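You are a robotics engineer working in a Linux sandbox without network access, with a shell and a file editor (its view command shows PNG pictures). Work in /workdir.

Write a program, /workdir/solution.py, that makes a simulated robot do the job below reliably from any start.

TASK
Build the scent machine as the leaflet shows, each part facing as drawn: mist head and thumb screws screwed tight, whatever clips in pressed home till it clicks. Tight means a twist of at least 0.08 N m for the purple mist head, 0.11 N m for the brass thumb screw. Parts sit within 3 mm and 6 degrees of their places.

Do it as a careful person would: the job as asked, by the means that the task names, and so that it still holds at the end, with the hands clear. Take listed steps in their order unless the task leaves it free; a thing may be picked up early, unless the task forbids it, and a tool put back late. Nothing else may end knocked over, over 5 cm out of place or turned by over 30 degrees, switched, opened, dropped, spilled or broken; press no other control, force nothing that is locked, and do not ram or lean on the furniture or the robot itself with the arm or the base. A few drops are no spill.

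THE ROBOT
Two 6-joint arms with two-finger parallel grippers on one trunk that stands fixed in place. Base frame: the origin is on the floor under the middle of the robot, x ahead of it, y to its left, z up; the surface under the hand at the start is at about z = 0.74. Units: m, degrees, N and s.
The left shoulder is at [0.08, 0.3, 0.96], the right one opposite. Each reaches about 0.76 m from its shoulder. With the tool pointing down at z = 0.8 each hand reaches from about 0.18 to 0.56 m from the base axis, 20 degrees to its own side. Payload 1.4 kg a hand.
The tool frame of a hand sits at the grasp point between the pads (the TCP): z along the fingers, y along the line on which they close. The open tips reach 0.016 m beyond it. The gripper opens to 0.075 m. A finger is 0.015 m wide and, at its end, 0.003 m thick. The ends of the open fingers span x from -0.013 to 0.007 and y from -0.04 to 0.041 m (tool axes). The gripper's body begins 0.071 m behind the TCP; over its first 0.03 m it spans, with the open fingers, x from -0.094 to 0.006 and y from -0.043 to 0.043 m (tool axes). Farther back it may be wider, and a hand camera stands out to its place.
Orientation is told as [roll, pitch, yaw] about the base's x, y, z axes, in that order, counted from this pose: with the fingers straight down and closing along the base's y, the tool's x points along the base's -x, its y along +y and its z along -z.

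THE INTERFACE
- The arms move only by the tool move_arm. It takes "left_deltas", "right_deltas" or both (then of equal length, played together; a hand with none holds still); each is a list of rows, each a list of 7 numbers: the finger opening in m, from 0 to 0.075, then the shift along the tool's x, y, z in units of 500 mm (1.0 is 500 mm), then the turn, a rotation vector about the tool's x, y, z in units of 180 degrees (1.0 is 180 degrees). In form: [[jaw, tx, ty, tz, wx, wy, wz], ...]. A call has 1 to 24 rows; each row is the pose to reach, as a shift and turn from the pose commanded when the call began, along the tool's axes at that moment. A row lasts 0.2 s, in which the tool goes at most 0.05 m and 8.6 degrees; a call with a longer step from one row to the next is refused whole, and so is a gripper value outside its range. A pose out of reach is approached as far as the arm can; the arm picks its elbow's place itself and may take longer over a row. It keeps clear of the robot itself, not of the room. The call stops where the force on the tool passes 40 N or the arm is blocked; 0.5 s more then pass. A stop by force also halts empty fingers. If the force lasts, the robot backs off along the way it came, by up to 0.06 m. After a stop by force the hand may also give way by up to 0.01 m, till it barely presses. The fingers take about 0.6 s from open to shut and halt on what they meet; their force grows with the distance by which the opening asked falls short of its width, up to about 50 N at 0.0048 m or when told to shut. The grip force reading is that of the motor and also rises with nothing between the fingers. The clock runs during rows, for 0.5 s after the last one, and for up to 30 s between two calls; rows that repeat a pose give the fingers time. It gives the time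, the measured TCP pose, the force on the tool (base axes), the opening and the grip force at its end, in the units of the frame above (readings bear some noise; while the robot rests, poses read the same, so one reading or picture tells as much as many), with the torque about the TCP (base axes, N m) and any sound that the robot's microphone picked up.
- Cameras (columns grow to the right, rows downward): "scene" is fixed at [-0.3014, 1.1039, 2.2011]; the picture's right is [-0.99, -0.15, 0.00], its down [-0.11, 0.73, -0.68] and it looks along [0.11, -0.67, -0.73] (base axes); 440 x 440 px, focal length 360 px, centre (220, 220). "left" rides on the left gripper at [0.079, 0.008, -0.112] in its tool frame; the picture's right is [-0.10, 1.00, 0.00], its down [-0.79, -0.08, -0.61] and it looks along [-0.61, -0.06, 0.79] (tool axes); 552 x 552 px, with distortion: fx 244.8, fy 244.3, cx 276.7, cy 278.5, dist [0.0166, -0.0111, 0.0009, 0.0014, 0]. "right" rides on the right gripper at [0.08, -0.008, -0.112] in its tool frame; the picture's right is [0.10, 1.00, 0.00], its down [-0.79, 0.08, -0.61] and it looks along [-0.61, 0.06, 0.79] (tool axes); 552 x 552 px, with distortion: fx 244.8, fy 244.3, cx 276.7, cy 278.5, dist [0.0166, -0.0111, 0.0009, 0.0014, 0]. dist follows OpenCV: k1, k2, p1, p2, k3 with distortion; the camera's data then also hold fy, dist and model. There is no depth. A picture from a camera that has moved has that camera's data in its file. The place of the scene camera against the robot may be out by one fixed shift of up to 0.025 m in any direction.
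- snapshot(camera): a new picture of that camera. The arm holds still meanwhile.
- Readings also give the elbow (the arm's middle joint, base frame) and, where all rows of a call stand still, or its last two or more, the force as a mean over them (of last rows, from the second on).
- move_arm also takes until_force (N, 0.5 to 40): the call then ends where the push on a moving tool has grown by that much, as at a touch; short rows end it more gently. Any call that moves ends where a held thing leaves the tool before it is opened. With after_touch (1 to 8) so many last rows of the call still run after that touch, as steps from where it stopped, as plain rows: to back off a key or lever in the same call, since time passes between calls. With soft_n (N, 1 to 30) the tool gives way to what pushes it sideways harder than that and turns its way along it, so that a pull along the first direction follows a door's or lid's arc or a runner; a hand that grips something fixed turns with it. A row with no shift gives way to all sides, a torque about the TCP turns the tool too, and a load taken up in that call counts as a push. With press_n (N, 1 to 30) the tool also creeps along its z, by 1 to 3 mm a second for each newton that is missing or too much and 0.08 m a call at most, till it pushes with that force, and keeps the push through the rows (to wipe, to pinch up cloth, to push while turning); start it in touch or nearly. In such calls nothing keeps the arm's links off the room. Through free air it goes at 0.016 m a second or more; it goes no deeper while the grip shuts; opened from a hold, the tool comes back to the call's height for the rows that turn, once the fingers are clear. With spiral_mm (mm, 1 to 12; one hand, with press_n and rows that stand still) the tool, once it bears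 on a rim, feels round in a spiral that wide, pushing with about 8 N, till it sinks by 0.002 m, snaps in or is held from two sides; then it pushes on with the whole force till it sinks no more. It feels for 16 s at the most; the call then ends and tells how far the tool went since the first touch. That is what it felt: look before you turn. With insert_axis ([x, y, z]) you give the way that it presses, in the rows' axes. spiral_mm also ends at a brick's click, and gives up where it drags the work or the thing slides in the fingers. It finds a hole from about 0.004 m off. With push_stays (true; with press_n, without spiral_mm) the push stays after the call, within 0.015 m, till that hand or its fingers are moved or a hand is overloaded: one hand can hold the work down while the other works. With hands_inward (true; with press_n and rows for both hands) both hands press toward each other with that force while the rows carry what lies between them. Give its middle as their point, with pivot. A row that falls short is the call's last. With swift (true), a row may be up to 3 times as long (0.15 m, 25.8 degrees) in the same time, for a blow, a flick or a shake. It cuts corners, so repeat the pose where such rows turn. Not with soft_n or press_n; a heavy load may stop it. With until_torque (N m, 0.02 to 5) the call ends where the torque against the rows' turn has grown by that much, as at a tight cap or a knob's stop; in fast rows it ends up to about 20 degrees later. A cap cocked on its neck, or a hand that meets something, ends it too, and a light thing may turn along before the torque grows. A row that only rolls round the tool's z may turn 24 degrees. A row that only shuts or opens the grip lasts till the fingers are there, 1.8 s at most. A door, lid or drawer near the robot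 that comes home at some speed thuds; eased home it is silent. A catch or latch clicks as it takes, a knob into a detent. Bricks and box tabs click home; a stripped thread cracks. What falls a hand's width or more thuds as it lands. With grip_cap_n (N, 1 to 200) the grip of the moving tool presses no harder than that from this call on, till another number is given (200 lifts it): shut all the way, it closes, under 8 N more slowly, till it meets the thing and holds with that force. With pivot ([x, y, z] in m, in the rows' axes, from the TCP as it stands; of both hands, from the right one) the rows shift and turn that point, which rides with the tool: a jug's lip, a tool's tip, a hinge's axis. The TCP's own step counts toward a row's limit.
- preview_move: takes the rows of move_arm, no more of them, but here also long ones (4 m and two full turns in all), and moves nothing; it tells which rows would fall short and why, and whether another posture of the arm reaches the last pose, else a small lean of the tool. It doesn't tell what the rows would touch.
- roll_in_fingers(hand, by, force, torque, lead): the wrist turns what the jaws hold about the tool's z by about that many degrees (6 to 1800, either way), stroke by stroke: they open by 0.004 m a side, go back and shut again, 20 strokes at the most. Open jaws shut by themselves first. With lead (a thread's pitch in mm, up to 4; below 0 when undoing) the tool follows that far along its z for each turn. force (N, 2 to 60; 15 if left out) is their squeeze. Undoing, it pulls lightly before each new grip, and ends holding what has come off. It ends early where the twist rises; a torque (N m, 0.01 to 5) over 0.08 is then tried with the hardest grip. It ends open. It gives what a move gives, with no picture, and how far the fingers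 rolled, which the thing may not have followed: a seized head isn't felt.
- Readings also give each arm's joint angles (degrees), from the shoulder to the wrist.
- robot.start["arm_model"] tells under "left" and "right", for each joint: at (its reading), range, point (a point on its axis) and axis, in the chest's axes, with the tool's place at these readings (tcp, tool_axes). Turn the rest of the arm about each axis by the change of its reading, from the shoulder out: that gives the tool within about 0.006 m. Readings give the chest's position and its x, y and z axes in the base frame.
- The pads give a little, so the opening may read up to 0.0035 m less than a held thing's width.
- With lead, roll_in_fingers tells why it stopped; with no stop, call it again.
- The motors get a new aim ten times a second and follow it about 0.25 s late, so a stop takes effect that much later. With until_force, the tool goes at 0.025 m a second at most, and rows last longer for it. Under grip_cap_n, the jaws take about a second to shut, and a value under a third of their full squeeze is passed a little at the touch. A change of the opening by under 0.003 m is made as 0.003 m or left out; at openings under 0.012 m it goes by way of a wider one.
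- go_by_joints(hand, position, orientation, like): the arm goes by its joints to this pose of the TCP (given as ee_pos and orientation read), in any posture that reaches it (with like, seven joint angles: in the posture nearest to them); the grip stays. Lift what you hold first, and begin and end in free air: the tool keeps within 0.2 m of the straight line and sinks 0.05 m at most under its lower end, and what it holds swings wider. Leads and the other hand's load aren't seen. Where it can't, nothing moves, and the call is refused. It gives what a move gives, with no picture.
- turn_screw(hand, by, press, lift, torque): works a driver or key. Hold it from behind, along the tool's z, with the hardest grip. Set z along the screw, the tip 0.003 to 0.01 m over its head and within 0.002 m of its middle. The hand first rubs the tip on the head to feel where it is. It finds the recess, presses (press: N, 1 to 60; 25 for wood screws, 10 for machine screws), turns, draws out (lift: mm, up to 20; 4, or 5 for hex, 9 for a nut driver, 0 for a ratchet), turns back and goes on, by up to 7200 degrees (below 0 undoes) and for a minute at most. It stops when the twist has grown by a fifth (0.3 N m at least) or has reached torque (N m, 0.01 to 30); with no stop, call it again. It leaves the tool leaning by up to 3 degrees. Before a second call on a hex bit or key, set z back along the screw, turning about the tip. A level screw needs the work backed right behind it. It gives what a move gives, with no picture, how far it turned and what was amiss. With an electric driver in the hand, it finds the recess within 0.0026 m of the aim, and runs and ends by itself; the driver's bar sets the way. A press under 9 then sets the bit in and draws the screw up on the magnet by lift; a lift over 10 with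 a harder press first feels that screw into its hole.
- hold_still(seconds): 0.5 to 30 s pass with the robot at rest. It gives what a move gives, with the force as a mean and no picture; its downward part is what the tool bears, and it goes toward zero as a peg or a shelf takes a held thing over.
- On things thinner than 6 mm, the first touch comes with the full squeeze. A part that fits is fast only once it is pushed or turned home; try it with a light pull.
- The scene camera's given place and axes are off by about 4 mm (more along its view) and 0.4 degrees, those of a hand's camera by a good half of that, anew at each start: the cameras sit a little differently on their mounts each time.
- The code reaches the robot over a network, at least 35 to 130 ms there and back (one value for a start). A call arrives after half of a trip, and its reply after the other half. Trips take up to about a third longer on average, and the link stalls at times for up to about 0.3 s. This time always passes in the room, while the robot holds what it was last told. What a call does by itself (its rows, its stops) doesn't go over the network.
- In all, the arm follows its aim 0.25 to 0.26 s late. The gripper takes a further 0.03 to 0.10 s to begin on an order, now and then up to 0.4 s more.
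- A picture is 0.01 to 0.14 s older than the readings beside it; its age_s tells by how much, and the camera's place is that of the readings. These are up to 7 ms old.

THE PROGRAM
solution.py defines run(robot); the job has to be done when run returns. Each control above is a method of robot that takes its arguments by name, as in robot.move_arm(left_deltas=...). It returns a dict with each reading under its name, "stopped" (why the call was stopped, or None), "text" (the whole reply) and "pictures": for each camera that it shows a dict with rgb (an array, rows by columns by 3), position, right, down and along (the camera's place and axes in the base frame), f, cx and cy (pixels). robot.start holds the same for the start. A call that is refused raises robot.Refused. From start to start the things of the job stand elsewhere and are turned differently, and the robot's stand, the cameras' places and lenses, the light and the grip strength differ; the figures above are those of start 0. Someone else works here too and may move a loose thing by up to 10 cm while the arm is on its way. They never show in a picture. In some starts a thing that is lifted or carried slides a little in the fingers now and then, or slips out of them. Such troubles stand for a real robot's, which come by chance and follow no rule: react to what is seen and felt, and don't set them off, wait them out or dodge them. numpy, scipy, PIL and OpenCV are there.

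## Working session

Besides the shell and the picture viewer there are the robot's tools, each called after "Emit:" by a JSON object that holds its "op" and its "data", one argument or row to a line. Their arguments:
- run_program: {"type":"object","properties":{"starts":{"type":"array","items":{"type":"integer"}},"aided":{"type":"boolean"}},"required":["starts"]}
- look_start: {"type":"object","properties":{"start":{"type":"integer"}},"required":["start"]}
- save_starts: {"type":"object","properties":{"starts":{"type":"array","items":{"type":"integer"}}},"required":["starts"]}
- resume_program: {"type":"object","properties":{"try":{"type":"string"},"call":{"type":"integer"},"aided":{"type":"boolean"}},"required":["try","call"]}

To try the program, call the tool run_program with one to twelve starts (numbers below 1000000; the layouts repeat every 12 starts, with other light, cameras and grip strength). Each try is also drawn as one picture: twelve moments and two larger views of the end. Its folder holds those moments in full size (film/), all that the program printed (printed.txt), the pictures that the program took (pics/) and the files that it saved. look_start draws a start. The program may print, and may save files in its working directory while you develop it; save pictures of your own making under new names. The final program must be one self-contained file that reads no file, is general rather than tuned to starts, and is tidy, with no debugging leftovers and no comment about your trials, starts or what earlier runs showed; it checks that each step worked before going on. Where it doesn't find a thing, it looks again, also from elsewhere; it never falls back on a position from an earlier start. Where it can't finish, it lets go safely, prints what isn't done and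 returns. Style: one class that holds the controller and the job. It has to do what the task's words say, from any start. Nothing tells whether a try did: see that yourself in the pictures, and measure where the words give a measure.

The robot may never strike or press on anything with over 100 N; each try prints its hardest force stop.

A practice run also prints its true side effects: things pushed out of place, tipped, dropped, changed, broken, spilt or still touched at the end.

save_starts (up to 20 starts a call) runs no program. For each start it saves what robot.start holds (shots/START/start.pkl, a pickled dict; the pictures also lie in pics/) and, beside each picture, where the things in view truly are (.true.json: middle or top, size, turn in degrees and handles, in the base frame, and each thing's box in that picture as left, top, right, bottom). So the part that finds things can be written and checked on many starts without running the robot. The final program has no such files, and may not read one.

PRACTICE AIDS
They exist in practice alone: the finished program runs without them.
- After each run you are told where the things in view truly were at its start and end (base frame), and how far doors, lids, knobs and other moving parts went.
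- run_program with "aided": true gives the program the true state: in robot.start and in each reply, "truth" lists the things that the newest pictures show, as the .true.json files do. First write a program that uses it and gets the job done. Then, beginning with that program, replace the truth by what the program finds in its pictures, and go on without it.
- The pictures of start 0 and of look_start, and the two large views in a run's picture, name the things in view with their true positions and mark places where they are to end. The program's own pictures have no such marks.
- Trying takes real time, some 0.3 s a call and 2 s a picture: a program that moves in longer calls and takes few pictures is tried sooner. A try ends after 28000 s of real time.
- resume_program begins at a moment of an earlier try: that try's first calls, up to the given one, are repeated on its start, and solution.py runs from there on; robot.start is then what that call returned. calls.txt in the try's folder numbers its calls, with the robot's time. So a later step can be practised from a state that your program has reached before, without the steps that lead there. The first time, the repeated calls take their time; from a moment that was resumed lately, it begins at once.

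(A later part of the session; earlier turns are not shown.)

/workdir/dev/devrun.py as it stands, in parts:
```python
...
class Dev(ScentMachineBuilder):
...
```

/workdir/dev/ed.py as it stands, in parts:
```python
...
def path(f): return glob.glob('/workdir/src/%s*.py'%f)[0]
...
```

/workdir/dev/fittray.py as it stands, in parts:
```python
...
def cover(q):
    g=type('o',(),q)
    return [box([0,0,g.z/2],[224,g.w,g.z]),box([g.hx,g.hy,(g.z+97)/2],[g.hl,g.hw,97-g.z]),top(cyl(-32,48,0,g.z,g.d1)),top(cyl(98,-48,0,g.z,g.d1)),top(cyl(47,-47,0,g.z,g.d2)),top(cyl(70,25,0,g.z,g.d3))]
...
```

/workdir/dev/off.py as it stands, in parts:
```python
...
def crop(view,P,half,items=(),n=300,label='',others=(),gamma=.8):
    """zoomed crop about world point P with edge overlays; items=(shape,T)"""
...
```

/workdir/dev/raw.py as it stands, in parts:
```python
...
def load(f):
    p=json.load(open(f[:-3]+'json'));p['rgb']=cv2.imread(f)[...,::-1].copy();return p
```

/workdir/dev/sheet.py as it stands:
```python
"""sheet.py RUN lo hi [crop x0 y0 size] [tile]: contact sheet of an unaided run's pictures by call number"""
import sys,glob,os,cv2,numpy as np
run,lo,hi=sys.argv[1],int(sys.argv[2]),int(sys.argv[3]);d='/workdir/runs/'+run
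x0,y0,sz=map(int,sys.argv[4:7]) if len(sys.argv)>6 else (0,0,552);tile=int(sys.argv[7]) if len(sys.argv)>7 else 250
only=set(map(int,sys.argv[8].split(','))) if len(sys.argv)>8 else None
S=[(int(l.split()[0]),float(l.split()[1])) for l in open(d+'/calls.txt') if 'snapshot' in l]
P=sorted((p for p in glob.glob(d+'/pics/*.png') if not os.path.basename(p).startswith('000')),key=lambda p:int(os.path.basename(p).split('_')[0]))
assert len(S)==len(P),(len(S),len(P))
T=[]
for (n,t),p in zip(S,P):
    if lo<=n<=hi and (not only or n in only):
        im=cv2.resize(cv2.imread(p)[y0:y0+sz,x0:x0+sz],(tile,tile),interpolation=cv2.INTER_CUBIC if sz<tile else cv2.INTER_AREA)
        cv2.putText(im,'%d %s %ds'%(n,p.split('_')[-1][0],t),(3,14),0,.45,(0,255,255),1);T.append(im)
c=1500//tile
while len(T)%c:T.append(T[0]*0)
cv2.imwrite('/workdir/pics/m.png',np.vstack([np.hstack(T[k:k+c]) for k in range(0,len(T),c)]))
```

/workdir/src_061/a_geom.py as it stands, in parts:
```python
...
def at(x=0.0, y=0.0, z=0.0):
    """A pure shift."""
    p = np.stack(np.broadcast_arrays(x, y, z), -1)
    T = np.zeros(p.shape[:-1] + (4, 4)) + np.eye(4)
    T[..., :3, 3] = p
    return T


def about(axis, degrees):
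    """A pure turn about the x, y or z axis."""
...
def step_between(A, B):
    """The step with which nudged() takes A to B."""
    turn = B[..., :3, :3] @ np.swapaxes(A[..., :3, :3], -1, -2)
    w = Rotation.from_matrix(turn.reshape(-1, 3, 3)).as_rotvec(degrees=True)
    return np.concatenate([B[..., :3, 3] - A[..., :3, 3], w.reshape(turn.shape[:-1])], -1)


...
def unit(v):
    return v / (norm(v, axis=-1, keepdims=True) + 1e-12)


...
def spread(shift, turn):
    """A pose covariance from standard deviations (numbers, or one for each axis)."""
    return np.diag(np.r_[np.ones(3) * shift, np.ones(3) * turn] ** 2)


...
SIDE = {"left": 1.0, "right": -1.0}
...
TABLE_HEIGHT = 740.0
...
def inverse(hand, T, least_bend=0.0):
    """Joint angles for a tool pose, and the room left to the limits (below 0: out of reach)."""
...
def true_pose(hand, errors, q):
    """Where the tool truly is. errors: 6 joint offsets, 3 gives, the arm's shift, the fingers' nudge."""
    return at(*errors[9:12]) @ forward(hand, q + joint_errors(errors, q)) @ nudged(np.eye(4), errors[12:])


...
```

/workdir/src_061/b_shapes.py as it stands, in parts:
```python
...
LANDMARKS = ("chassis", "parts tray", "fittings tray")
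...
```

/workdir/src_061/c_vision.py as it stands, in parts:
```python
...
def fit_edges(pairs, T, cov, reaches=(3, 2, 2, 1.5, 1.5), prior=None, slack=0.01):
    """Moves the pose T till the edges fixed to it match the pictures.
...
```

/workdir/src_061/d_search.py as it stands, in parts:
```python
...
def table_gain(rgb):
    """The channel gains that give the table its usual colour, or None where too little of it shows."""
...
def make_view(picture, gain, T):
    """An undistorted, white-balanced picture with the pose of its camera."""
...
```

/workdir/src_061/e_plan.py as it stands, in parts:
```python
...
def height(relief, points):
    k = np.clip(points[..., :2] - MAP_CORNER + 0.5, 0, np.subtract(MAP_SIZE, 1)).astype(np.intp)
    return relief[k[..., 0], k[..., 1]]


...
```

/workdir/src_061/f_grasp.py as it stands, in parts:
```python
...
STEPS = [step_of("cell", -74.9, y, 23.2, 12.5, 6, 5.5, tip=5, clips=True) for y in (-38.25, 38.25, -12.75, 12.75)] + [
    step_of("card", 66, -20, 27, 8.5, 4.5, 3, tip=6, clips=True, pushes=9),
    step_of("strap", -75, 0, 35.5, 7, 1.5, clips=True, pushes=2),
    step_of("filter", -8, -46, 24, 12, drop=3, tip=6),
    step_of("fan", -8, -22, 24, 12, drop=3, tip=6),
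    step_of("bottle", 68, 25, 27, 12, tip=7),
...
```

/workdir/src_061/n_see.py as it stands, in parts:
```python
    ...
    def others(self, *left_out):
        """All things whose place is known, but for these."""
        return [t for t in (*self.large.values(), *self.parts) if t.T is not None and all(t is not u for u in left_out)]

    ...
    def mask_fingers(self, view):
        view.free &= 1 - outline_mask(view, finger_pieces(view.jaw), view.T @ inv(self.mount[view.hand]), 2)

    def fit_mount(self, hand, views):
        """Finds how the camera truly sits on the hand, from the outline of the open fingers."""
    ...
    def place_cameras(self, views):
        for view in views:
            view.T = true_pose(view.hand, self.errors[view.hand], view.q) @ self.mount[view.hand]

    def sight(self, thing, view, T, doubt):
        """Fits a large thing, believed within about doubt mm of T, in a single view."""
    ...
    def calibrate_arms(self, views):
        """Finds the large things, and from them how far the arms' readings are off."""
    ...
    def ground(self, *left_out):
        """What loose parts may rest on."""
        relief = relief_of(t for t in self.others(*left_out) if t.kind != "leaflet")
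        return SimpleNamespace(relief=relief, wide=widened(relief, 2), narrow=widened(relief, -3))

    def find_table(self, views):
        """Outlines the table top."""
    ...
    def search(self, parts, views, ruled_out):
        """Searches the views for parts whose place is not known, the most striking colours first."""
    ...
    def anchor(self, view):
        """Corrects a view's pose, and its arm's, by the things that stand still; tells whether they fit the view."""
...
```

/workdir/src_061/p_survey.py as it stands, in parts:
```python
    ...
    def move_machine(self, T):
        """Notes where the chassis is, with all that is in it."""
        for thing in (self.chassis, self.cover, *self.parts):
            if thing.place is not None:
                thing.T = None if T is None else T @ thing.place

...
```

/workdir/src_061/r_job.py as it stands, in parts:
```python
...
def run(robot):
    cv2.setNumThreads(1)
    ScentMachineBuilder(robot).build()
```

View /workdir/pics/m.png

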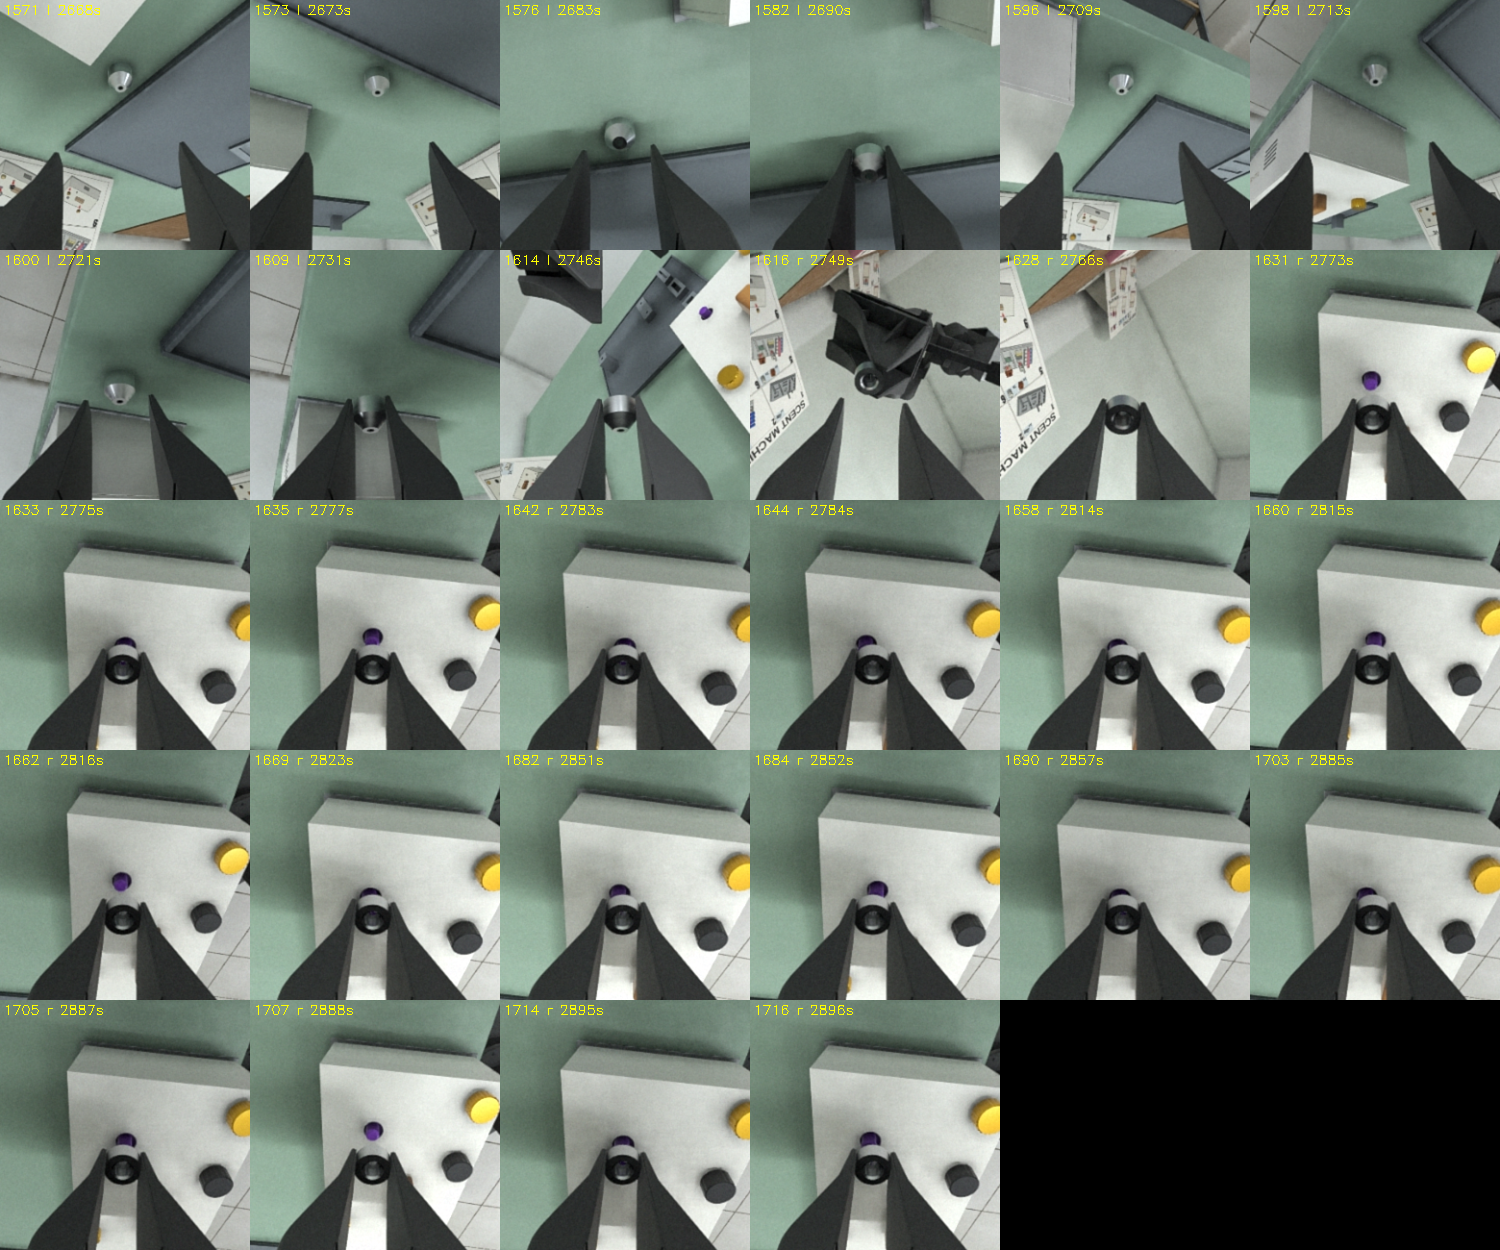

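```bash
cd /workdir; python3 - <<'E'
L=[l.split() for l in open('runs/061_start112/calls.txt')]
for t in (2963,3047,3295,3437,3499,3631,4055,4249,4438,4945,5328,5477,5717,5862,6016,6162,6592,7327,7482):
    print(t,[int(l[0]) for l in L if l[3]=='snapshot' and float(l[1])<=t+0.6][-5:])
E
```

```text
2963 [1730, 1732, 1738, 1740, 1754]
3047 [1754, 1769, 1771, 1774, 1780]
3295 [1895, 1897, 1899, 1901, 1903]
3437 [1965, 1967, 1969, 1971, 1973]
3499 [1979, 1981, 1983, 1989, 1991]
3631 [2037, 2039, 2041, 2043, 2049]
4055 [2235, 2238, 2240, 2242, 2244]
4249 [2310, 2313, 2315, 2318, 2320]
4438 [2389, 2391, 2393, 2395, 2403]
4945 [2637, 2645, 2647, 2650, 2662]
5328 [2834, 2836, 2838, 2840, 2842]
5477 [2902, 2904, 2907, 2909, 2911]
5717 [3010, 3012, 3015, 3017, 3019]
5862 [3083, 3085, 3087, 3089, 3091]
6016 [3159, 3161, 3163, 3165, 3167]
6162 [3231, 3233, 3235, 3237, 3239]
6592 [3440, 3442, 3445, 3447, 3450]
7327 [3787, 3790, 3792, 3795, 3797]
7482 [3865, 3867, 3875, 3877, 3883]
```

Emit:
{"op": "save_starts", "data": {
  "starts": [112]
}}

```text
shots/112: start.pkl, pics/000_scene.true.json, pics/000_right.true.json, pics/000_left.true.json
```

```bash
cd /workdir; python3 dev/sheet.py 061_start112 0 9999 100 40 360 250 1769,1771,1774,1780,1796,1798,1897,1899,1901,1903,1967,1969,1971,1973,1979,1981,1983,1989,2039,2041,2043,2049,2318,2320,2391,2393,2395,2403,2637,2662,3017,3019,3089,3091,3165,3167
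```

```text
(no output)
```

View /workdir/pics/m.png

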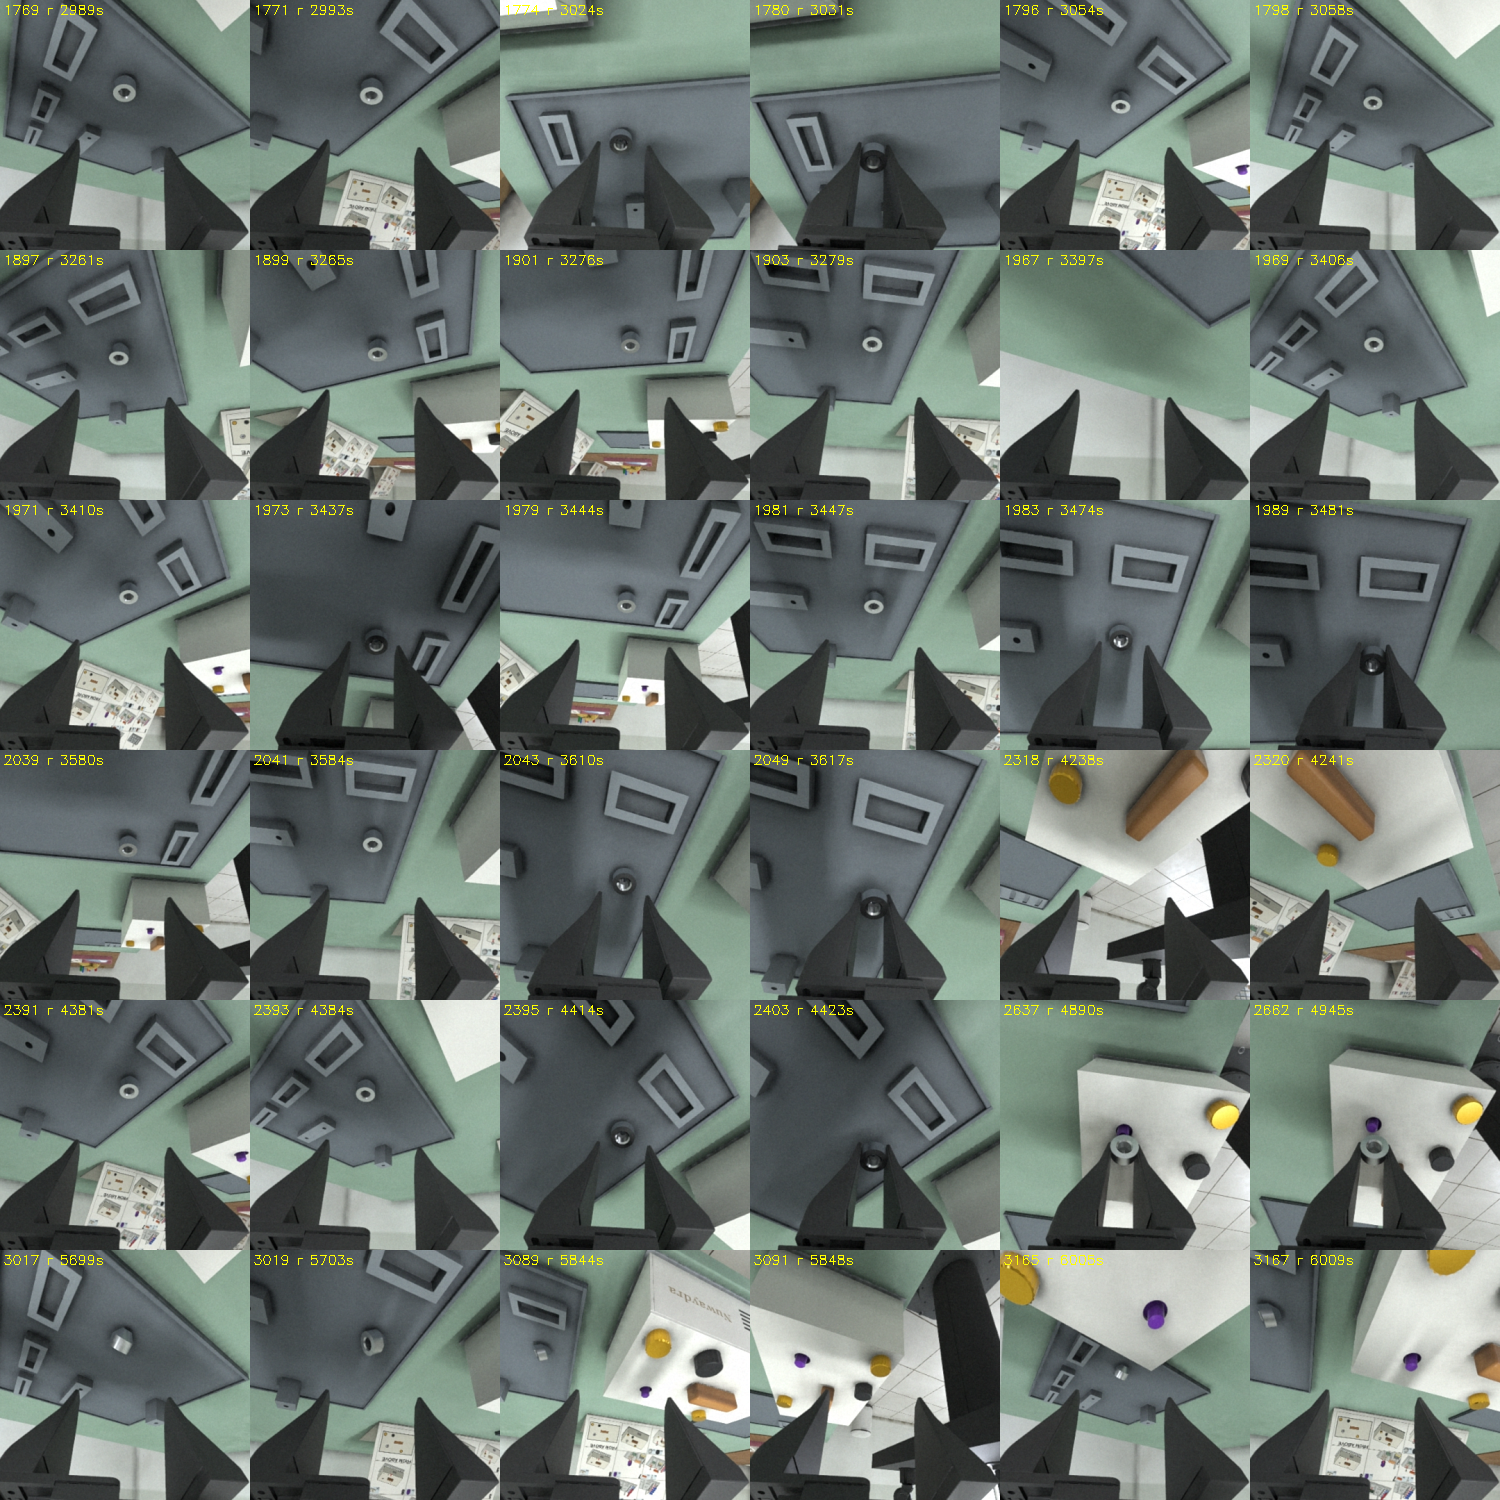

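```bash
cd /workdir; cat dev/raw.py | head -30; sed -n 1,30p dev/off.py; cat > dev/un.py <<'E'
"""views of an unaided run, calibrated offline"""
import sys,glob,os,json;sys.path.insert(0,'/workdir/dev')
from devrun import *
import raw
class Un:
    def __init__(s,run):
        s.d='/workdir/runs/'+run;st=pickle.load(open('/workdir/shots/%s/start.pkl'%run.split('start')[1],'rb'))
        S=[int(l.split()[0]) for l in open(s.d+'/calls.txt') if 'snapshot' in l]
        P=sorted((p for p in glob.glob(s.d+'/pics/*.png') if not os.path.basename(p).startswith('000')),key=lambda p:int(os.path.basename(p).split('_')[0]))
        s.P=dict(zip(S,P));s.S=S
        b=s.b=Dev(SimpleNamespace(start=st));b.note=b.picture=b.true=b.save=lambda *a:None;s.nom=dict(b.mount)
        f=s.d+'/cal.pkl'
        if os.path.exists(f):
            b.errors,b.mount,b.gain,b.table,Ts=pickle.load(open(f,'rb'))
            for k in Ts:b.large[k].T=Ts[k]
        else:
            V=[s.view(n,mask=False) for n in S[:16]]
            for h in SIDE:b.fit_mount(h,[v for v in V if v.hand==h][::2])
            b.place_cameras(V)
            for v in V:b.mask_fingers(v)
            b.calibrate_arms(V);b.find_table(V)
            pickle.dump((b.errors,b.mount,b.gain,b.table,{k:t.T for k,t in b.large.items()}),open(f,'wb'))
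        b.marks=[t for t in b.others() if t.kind in LANDMARKS and t is not b.chassis]
    def view(s,n,jaw=75,mask=True):
        b=s.b;p=raw.load(s.P[n]);h='left' if 'left' in os.path.basename(s.P[n]) else 'right'
        T=at(*(1000*np.array(p['position'])-[0,0,TABLE_HEIGHT]));T[:3,:3]=Rotation.from_matrix(np.array([p['right'],p['down'],p['along']]).T).as_matrix()
        q=inverse(h,T@inv(s.nom[h]))[0];g=table_gain(p['rgb'])
        if g is not None:b.gain[h]=g
        v=make_view(p,b.gain[h],true_pose(h,b.errors[h],q)@b.mount[h]);v.hand,v.q,v.jaw,v.n=h,q,jaw,n
        if mask:b.mask_fingers(v)
        return v
    def built(s,x,y,yaw):
        """machine complete but for the nozzle"""
        b=s.b;b.cover.place=at(z=3)
        for p,st in zip(b.parts,[t for t in STEPS if t.kind!='cover']):
            if p.kind!='nozzle':p.place=st.place
        b.move_machine(at(x,y)@about('z',yaw))
E
cat > /tmp/t1.py <<'E'
import sys;sys.path.insert(0,'/workdir/dev')
from un import *
import off
u=Un('061_start112');b=u.b;u.built(431.5,-89,-90);main.print=print
for k,t in b.large.items():print(k,None if t.T is None else step_between(np.eye(4),t.T))
part=b.parts[-1];tiles=[]
for ns in ((1571,1573),(1596,1598),(1769,1771),(1796,1798),(1897,1899),(1901,1903),(1969,1971),(2039,2041),(2391,2393),(3017,3019)):
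    V=[u.view(n) for n in ns]
    for v in V:b.anchor(v)
    # aim point: closest point of the two sight lines
    A=[];B=[]
    for v in V:
        d=v.T[:3,:3]@unit(np.array([0,-.42,1]));M=np.eye(3)-np.outer(d,d);A.append(M);B.append(M@v.T[:3,3])
    pt=np.linalg.lstsq(np.vstack(A),np.hstack(B),rcond=None)[0]
    part.T=None;g=b.ground(part);pt[2]=height(g.narrow,pt)+12
    b.search([part],V,[])
    print(ns,pt,None if part.T is None else (round(part.merit,2),part.T[:3,3],part.T[:3,2]))
    T=part.T if part.T is not None else at(*pt)
    tiles+=[off.crop(v,T[:3,3],25,[(part.shape,T)],300,str(v.n),[]) for v in V]
cv2.imwrite('/workdir/pics/m.png',np.vstack([np.hstack(tiles[k:k+4]) for k in range(0,20,4)]))
E
time python3 /tmp/t1.py
```

```text
"""raw pictures of a run by call number"""
import glob,json,cv2,numpy as np
def pics(run):
    d=sorted(glob.glob('/workdir/runs/%s*'%run))[-1]
    F=sorted(glob.glob(d+'/pics/*.png'),key=lambda f:int(f.split('/')[-1].split('_')[0]))
    C=[int(l.split()[0]) for l in open(d+'/calls.txt') if 'snapshot' in l]
    return dict(zip(C[-len(F):],F)) if len(F)<=len(C) else dict(zip(C,F[-len(C):]))
def load(f):
    p=json.load(open(f[:-3]+'json'));p['rgb']=cv2.imread(f)[...,::-1].copy();return p
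# offline helpers on top of main.py
import sys,pickle,time;sys.path.insert(0,'/workdir/dev')
import main
from main import *
np.set_printoptions(precision=2,suppress=True,linewidth=170)
def mmT(T): T=T.copy();T[:3,3]=T[:3,3]*1e3-[0,0,740];return T
def camT(p):
    C=at(*(np.array(p['position'])*1e3-[0,0,740]));C[:3,:3]=Rotation.from_matrix(np.array([p['right'],p['down'],p['along']]).T).as_matrix();return C
def tile(ims,cols):
    ims=list(ims)
    while len(ims)%cols: ims.append(np.zeros_like(ims[0]))
    return np.vstack([np.hstack(ims[i:i+cols]) for i in range(0,len(ims),cols)])
def crop(view,P,half,items=(),n=300,label='',others=(),gamma=.8):
    """zoomed crop about world point P with edge overlays; items=(shape,T)"""
    u,d=project(view,np.asarray(P,float));r=half*view.focal[0]/d;k=n/(2*r)
    M=np.array([[k,0,n/2-k*u[0]],[0,k,n/2-k*u[1]]]);im=cv2.warpAffine(view.image.astype('f4')/64,M,(n,n),flags=cv2.INTER_CUBIC)
    im=np.ascontiguousarray((np.clip(im/255,0,1)**gamma*255).astype('u1')[...,::-1])
    for j,(shape,T) in enumerate(items):
        i,_=visible_edges(view,shape,T,[o for o in others if o.T is not T])
        for x in project(view,apply(T,shape.points[i]))[0]@M[:,:2].T+M[:,2]: cv2.circle(im,(int(x[0]*16),int(x[1]*16)),11,((0,255,255),(255,0,255))[j>0],-1,cv2.LINE_AA,4)
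    im=np.ascontiguousarray(im[::-1,::-1]);cv2.putText(im,label,(3,12),0,.4,(255,255,255),1)
    return im
def show(ims,cols,name='m'): cv2.imwrite(f'/workdir/pics/{name}.png',tile(ims,cols))
def rawview(p):
    K=np.array([[p['f'],0,p['cx']],[0,p['fy'],p['cy']],[0,0,1]])
    m=cv2.initUndistortRectifyMap(K,np.array(p['dist']),None,K,(552,552),cv2.CV_32FC2)[0]
    im=cv2.GaussianBlur(cv2.remap(p['rgb'].astype('f4'),m,None,cv2.INTER_CUBIC),(0,0),.5)
    free=np.zeros((552,552),'u1');free[4:-4,4:-4]=1
    return SimpleNamespace(image=im,T=camT(p),focal=K[[0,1],[0,1]],centre=K[:2,2],free=free,hand=p.get('hand'))
def bundle(build,par,free,obs,rounds=(2.5,2,1.5,1.2),sig=1.0,spacing=1.5,quiet=False):
chassis [431.5 -89.    0.    0.    0.  -90. ]
cover [431.5 -89.    3.    0.    0.  -90. ]
fittings tray [ 540.5  -379.58    0.     -0.     -0.    -90.33]
parts tray [545.07 234.77   0.    -0.    -0.   -92.56]
leaflet [835.9   17.89   0.     0.     0.   -87.51]
spout []
spout []
spout []
spout [0.85 0.82]
spout []
spout []
spout []
spout []
spout []
(1571, 1573) [528.69  83.15  12.  ] (0.98, array([532.53,  81.8 ,  12.02]), array([0., 0., 1.]))
spout [ 0.17 -0.24]
spout []
spout []
spout []
spout []
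spout []
spout []
spout []
(1596, 1598) [387.77  67.31  12.  ] (0.94, array([391.49,  69.91,   5.18]), array([-0.03, -0.01, -1.  ]))
spout []
(1769, 1771) [ 497.61 -296.95   18.  ] (0.55, array([ 440.21, -450.98,   27.62]), array([-0.6, -0.8, -0. ]))
spout [-0.8  -0.42]
spout []
spout [-0.09]
spout []
spout []
(1796, 1798) [ 496.73 -309.86   18.  ] (0.53, array([ 504.89, -305.41,   10.35]), array([ 0.04,  0.03, -1.  ]))
spout []
spout [-1.61]
spout [-0.06]
spout []
(1897, 1899) [ 506.05 -306.34   18.  ] (0.62, array([ 503.67, -310.08,   16.16]), array([ 0.44,  0.9 , -0.05]))
spout [-0.56 -0.45]
(1901, 1903) [ 508.5  -306.84   18.  ] (0.56, array([ 505.08, -308.09,   10.56]), array([ 0.01,  0.01, -1.  ]))
spout [-0.28 -0.21]
spout []
spout []
spout []
spout []
(1969, 1971) [ 503.91 -313.11   18.  ] (0.62, array([ 338.09, -353.93,   10.48]), array([-0.03, -0.02,  1.  ]))
spout [-0.32 -0.99]
spout []
spout []
spout []
(2039, 2041) [ 508.75 -293.4    18.  ] (0.6, array([ 507.88, -293.66,    9.32]), array([ 0.01,  0.01, -1.  ]))
spout [-0.39 -0.11]
spout [0.01]
spout []
spout []
spout [-0.17]
spout [0.11]
spout []
(2391, 2393) [ 506.93 -297.82   18.  ] (0.62, array([ 498.  , -296.17,   10.02]), array([ 0.  , -0.01, -1.  ]))
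spout [0.27]
spout []
spout [0.21]
spout []
spout [0.14]
(3017, 3019) [ 508.12 -296.58   18.  ] (0.48, array([ 439.5 , -418.28,   28.13]), array([-0.  , -0.01,  1.  ]))
real	0m46.888s
user	0m45.815s
sys	0m0.877s
```

View /workdir/pics/m.png

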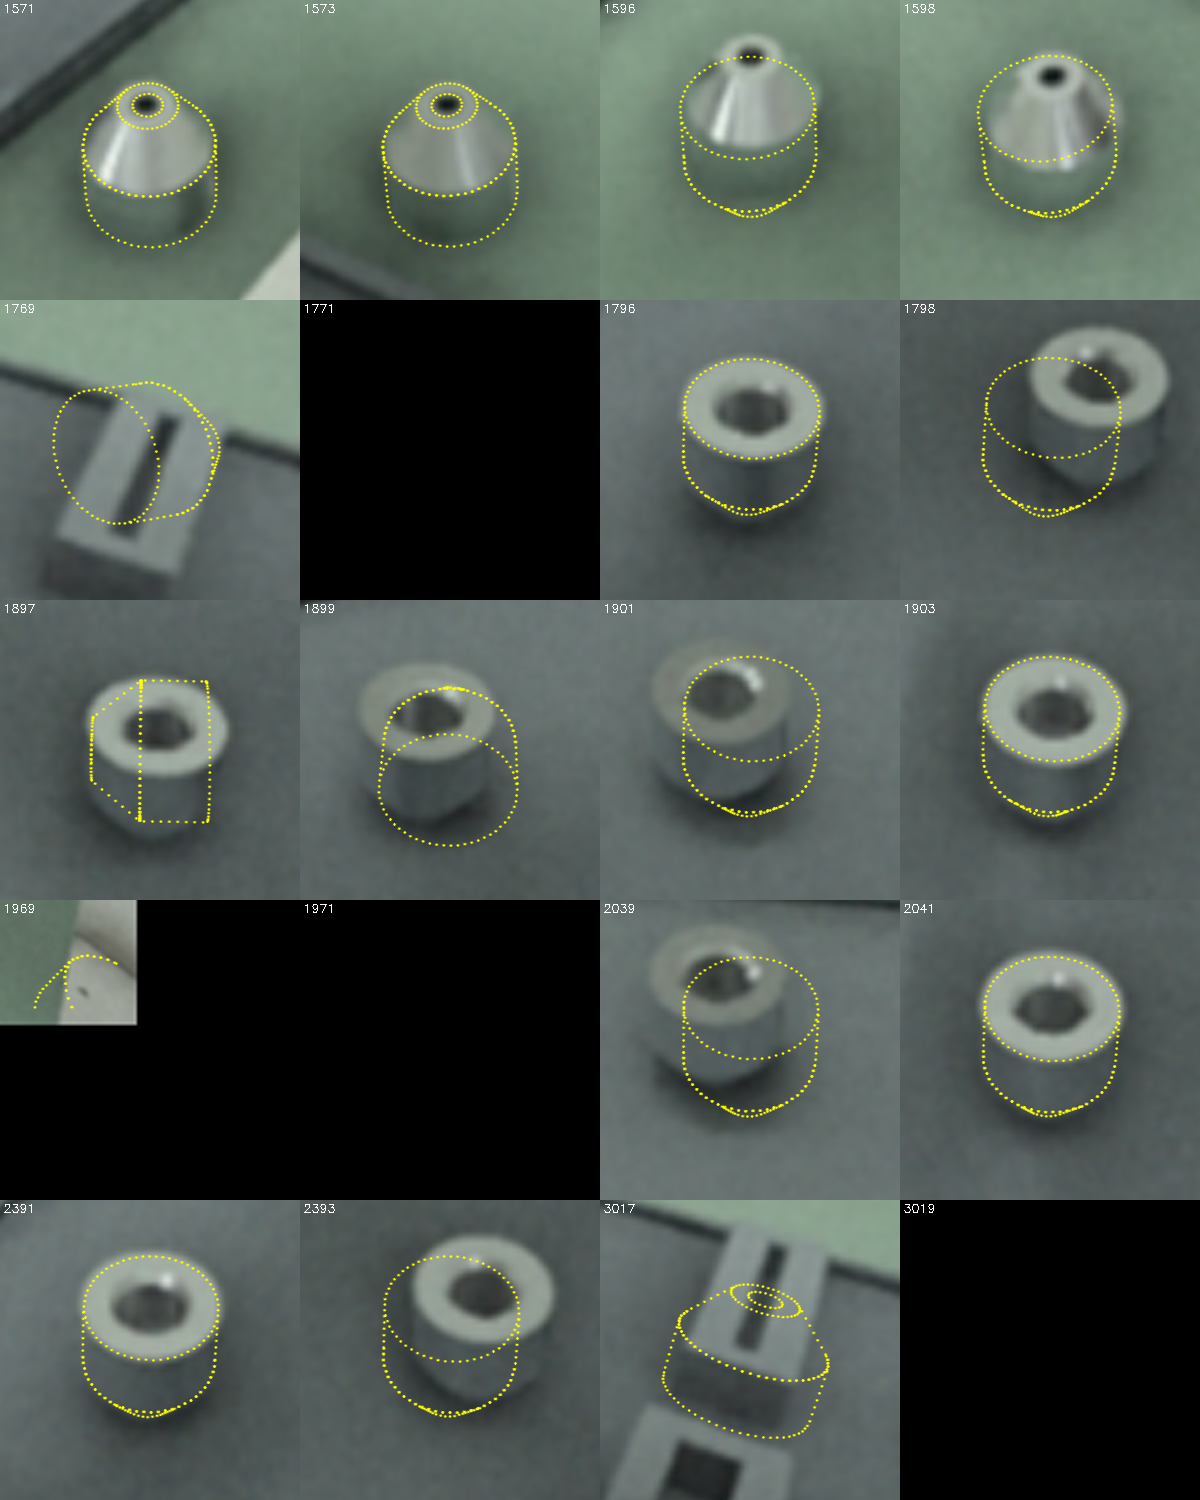

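```bash
cd /workdir; cat > /tmp/t2.py <<'E'
import sys;sys.path.insert(0,'/workdir/dev')
from un import *
import off
u=Un('061_start112');b=u.b;u.built(421.5,-91,-90)
print(b.errors)
ft=b.large['fittings tray'];pt=b.large['parts tray']
for n in u.S[:16]+[n for n in u.S if 600<n<900][::8]+[1571,1573,1596,1598,1769,1771,1796,1798,1897,1899,1901,1903,2039,2041,2391,2393]:
    v=u.view(n);tool=v.T@inv(b.mount[v.hand])
    pairs=[(v,t.shape,inv(tool)@t.T,b.others(t)) for t in b.marks]
    fit=fit_edges(pairs,tool,spread(1.2,.25),(4,3,2,1.5))
    t=ft if v.hand=='right' else pt
    s=b.sight(t,v,t.T,7)
    print(n,v.hand[0],v.q.round(),'anchor %.2f %d'%(fit.support,fit.count),'sight %.2f %d'%(s.support,s.count),step_between(t.T,s.T))
E
time python3 /tmp/t2.py
```

```text
{'left': array([ 0.54, -0.85,  0.11,  1.58,  0.71,  1.01,  0.45,  0.23,  0.38, -0.22, -1.66,  0.04,  1.27, -0.01, -0.12, -0.08,  0.09, -0.01]), 'right': array([ 0.67, -0.8 ,  0.57,  2.4 ,  3.23, -0.87,  0.35,  0.25,  0.53,  0.22,  1.66,  0.63,  0.11, -0.15, -0.04,  0.2 ,  0.07, -0.  ])}
4 l [-30.  10.  99.  53.  84. -18.] anchor 0.67 1168 sight 0.69 1173 [-0.09 -0.21 -3.94  0.53  0.03  0.01]
6 l [-13.  33.  69.  72.  99.  62.] anchor 0.64 816 sight 0.64 814 [-1.13  1.18 -0.57  0.25 -0.06  0.05]
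8 l [-3. 35. 71. 49. 89. -2.] anchor 0.42 780 sight 0.46 779 [-1.85 -0.12 -1.6   0.56  1.72 -0.77]
10 l [ 1.  6. 98. 61. 90.  1.] anchor 0.62 1401 sight 0.60 1245 [ 0.2   1.71 -0.09  0.33 -0.1   0.17]
12 l [  5.  26.  80.  70.  81. -69.] anchor 0.74 1465 sight 0.73 1462 [ 0.42  0.22  0.44  0.32 -0.87  0.05]
14 l [26. 39. 61. 58. 94. 10.] anchor 0.58 1061 sight 0.53 641 [-0.18 -0.26  0.67 -0.66  0.94  0.14]
16 l [30. 18. 89. 61. 92.  5.] anchor 0.63 1760 sight 0.58 1382 [-0.45 -1.57  2.1  -0.27 -1.05 -0.74]
18 l [ 23.  18. 100.  40.  69. -42.] anchor 0.56 824 sight 0.61 447 [  6.35 -19.25 -40.74  -0.4    2.4   -0.72]
21 r [-30.   9.  99.  53.  84. -18.] anchor 0.73 1440 sight 0.74 1441 [-1.76 -1.68 -0.62 -0.83  0.46 -0.14]
23 r [-13.  33.  69.  72.  98.  62.] anchor 0.76 1271 sight 0.76 1271 [-0.13 -0.65  0.02 -0.08  0.04 -0.16]
25 r [-3. 35. 71. 49. 89. -2.] anchor 0.71 855 sight 0.71 855 [-0.41 -0.33  0.2  -0.02  0.14  0.05]
27 r [ 2.  6. 98. 60. 90.  1.] anchor 0.66 1722 sight 0.69 1475 [-1.21 -0.76  0.25  0.07  0.22  0.05]
29 r [  5.  27.  79.  70.  81. -69.] anchor 0.72 891 sight 0.77 879 [-0.95  0.02 -0.03 -0.35  0.09  0.05]
31 r [26. 39. 61. 59. 94. 10.] anchor 0.54 1260 sight 0.58 534 [ 1.29 -0.08 -1.7  -0.09  0.38 -0.43]
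33 r [30. 18. 89. 62. 91.  5.] anchor 0.66 1877 sight 0.73 1148 [ 0.06  0.76 -2.44  0.26 -0.05 -0.09]
35 r [ 23.  18. 100.  40.  69. -43.] anchor 0.59 531 sight 0.00 0 [0. 0. 0. 0. 0. 0.]
603 r [ 29.  23. 112.  27.  61. -56.] anchor 0.57 434 sight 0.00 0 [0. 0. 0. 0. 0. 0.]
629 r [ 17.  53.  67.  40.  44. 100.] anchor 0.28 1355 sight 0.00 0 [0. 0. 0. 0. 0. 0.]
678 l [ 42.  46.  69.  49.  63. -60.] anchor 0.69 485 sight 0.00 0 [0. 0. 0. 0. 0. 0.]
703 r [ 14.  37.  96.  43.  87. 105.] anchor 0.43 166 sight 0.55 170 [-1.31  2.95 -5.47 -0.57 -2.47 -2.68]
740 r [-7. 64. 60.  5. 85. -1.] anchor 0.41 337 sight 0.72 330 [ 0.67 -0.27  2.87 -0.12  0.16  0.12]
778 r [-34.  19. 118.  10.  85.  -2.] anchor 0.81 959 sight 0.85 959 [-2.32 -1.25  0.75 -0.55  0.25  0.01]
812 r [  8.  24. 112.  22.  49. -59.] anchor 0.44 141 sight 0.00 0 [0. 0. 0. 0. 0. 0.]
836 r [ 17.  32. 102.  28.  48. -67.] anchor 0.53 319 sight 0.00 0 [0. 0. 0. 0. 0. 0.]
898 r [ 27.  30. 102.  17.  78. -14.] anchor 0.43 453 sight 0.00 0 [0. 0. 0. 0. 0. 0.]
1571 l [ 33.  56.  49.  66. 118.  75.] anchor 0.80 1256 sight 0.80 1256 [ 0.72 -2.32  1.71  0.29  0.21  0.01]
1573 l [ 19.  39.  82.  34.  70. -37.] anchor 0.81 667 sight 0.84 404 [ 1.13  1.11  0.52 -0.14  0.35 -0.16]
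1596 l [ 45.  27. 101.  43. 118.  73.] anchor 0.66 1121 sight 0.74 1112 [-1.32 -4.97  2.97 -0.14  0.19 -0.15]
1598 l [ 32.  11. 123.  14.  83. -11.] anchor 0.77 672 sight 0.82 470 [-6.13  3.26  3.65 -0.53  0.55 -0.31]
1769 r [  5.  35.  91.  38. 114.  64.] anchor 0.79 1426 sight 0.79 1426 [-0.43 -0.32  1.22 -0.03 -0.17 -0.07]
1771 r [ -4.  28. 104.  19.  71. -28.] anchor 0.85 964 sight 0.84 808 [-1.32 -1.76  0.84 -0.23  0.03 -0.22]
1796 r [ -8.  23. 109.  22.  69. -33.] anchor 0.78 1206 sight 0.81 1054 [-1.26 -1.79  0.63 -0.27  0.08 -0.19]
1798 r [  8.  31.  95.  39. 114.  66.] anchor 0.70 1517 sight 0.79 1519 [-0.5  -1.83  0.37  0.02 -0.17 -0.25]
1897 r [  5.  24. 109.  19. 104.  32.] anchor 0.75 1711 sight 0.77 1708 [-0.71 -0.4   0.68 -0.03 -0.14 -0.06]
1899 r [-12.  33.  93.  40.  59. -67.] anchor 0.76 1070 sight 0.80 858 [-0.95 -2.21  0.76 -0.41  0.09 -0.15]
1901 r [-12.  39.  78.  57.  57. -85.] anchor 0.80 1247 sight 0.83 901 [-0.47 -2.26  0.65 -0.38 -0.1  -0.21]
1903 r [ -2.  20. 111.  16.  85.  -1.] anchor 0.84 1228 sight 0.84 1142 [-1.   -0.11  0.37 -0.13  0.02 -0.01]
2039 r [ -10.   48.   64.   72.   57. -100.] anchor 0.84 1094 sight 0.88 797 [ 0.2  -0.37  0.8  -0.38 -0.11 -0.03]
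2041 r [  0.  20. 111.  16.  87.   2.] anchor 0.83 1169 sight 0.83 1063 [-1.24  0.25  0.73 -0.05  0.11  0.01]
2391 r [ -7.  21. 109.  22.  69. -32.] anchor 0.80 1266 sight 0.81 979 [-1.53  0.45  0.24 -0.3   0.15  0.01]
2393 r [  8.  25. 101.  30. 110.  50.] anchor 0.79 1718 sight 0.79 1718 [-0.38 -0.52  0.33 -0.05 -0.15 -0.13]
real	0m8.326s
user	0m7.986s
sys	0m0.325s
```

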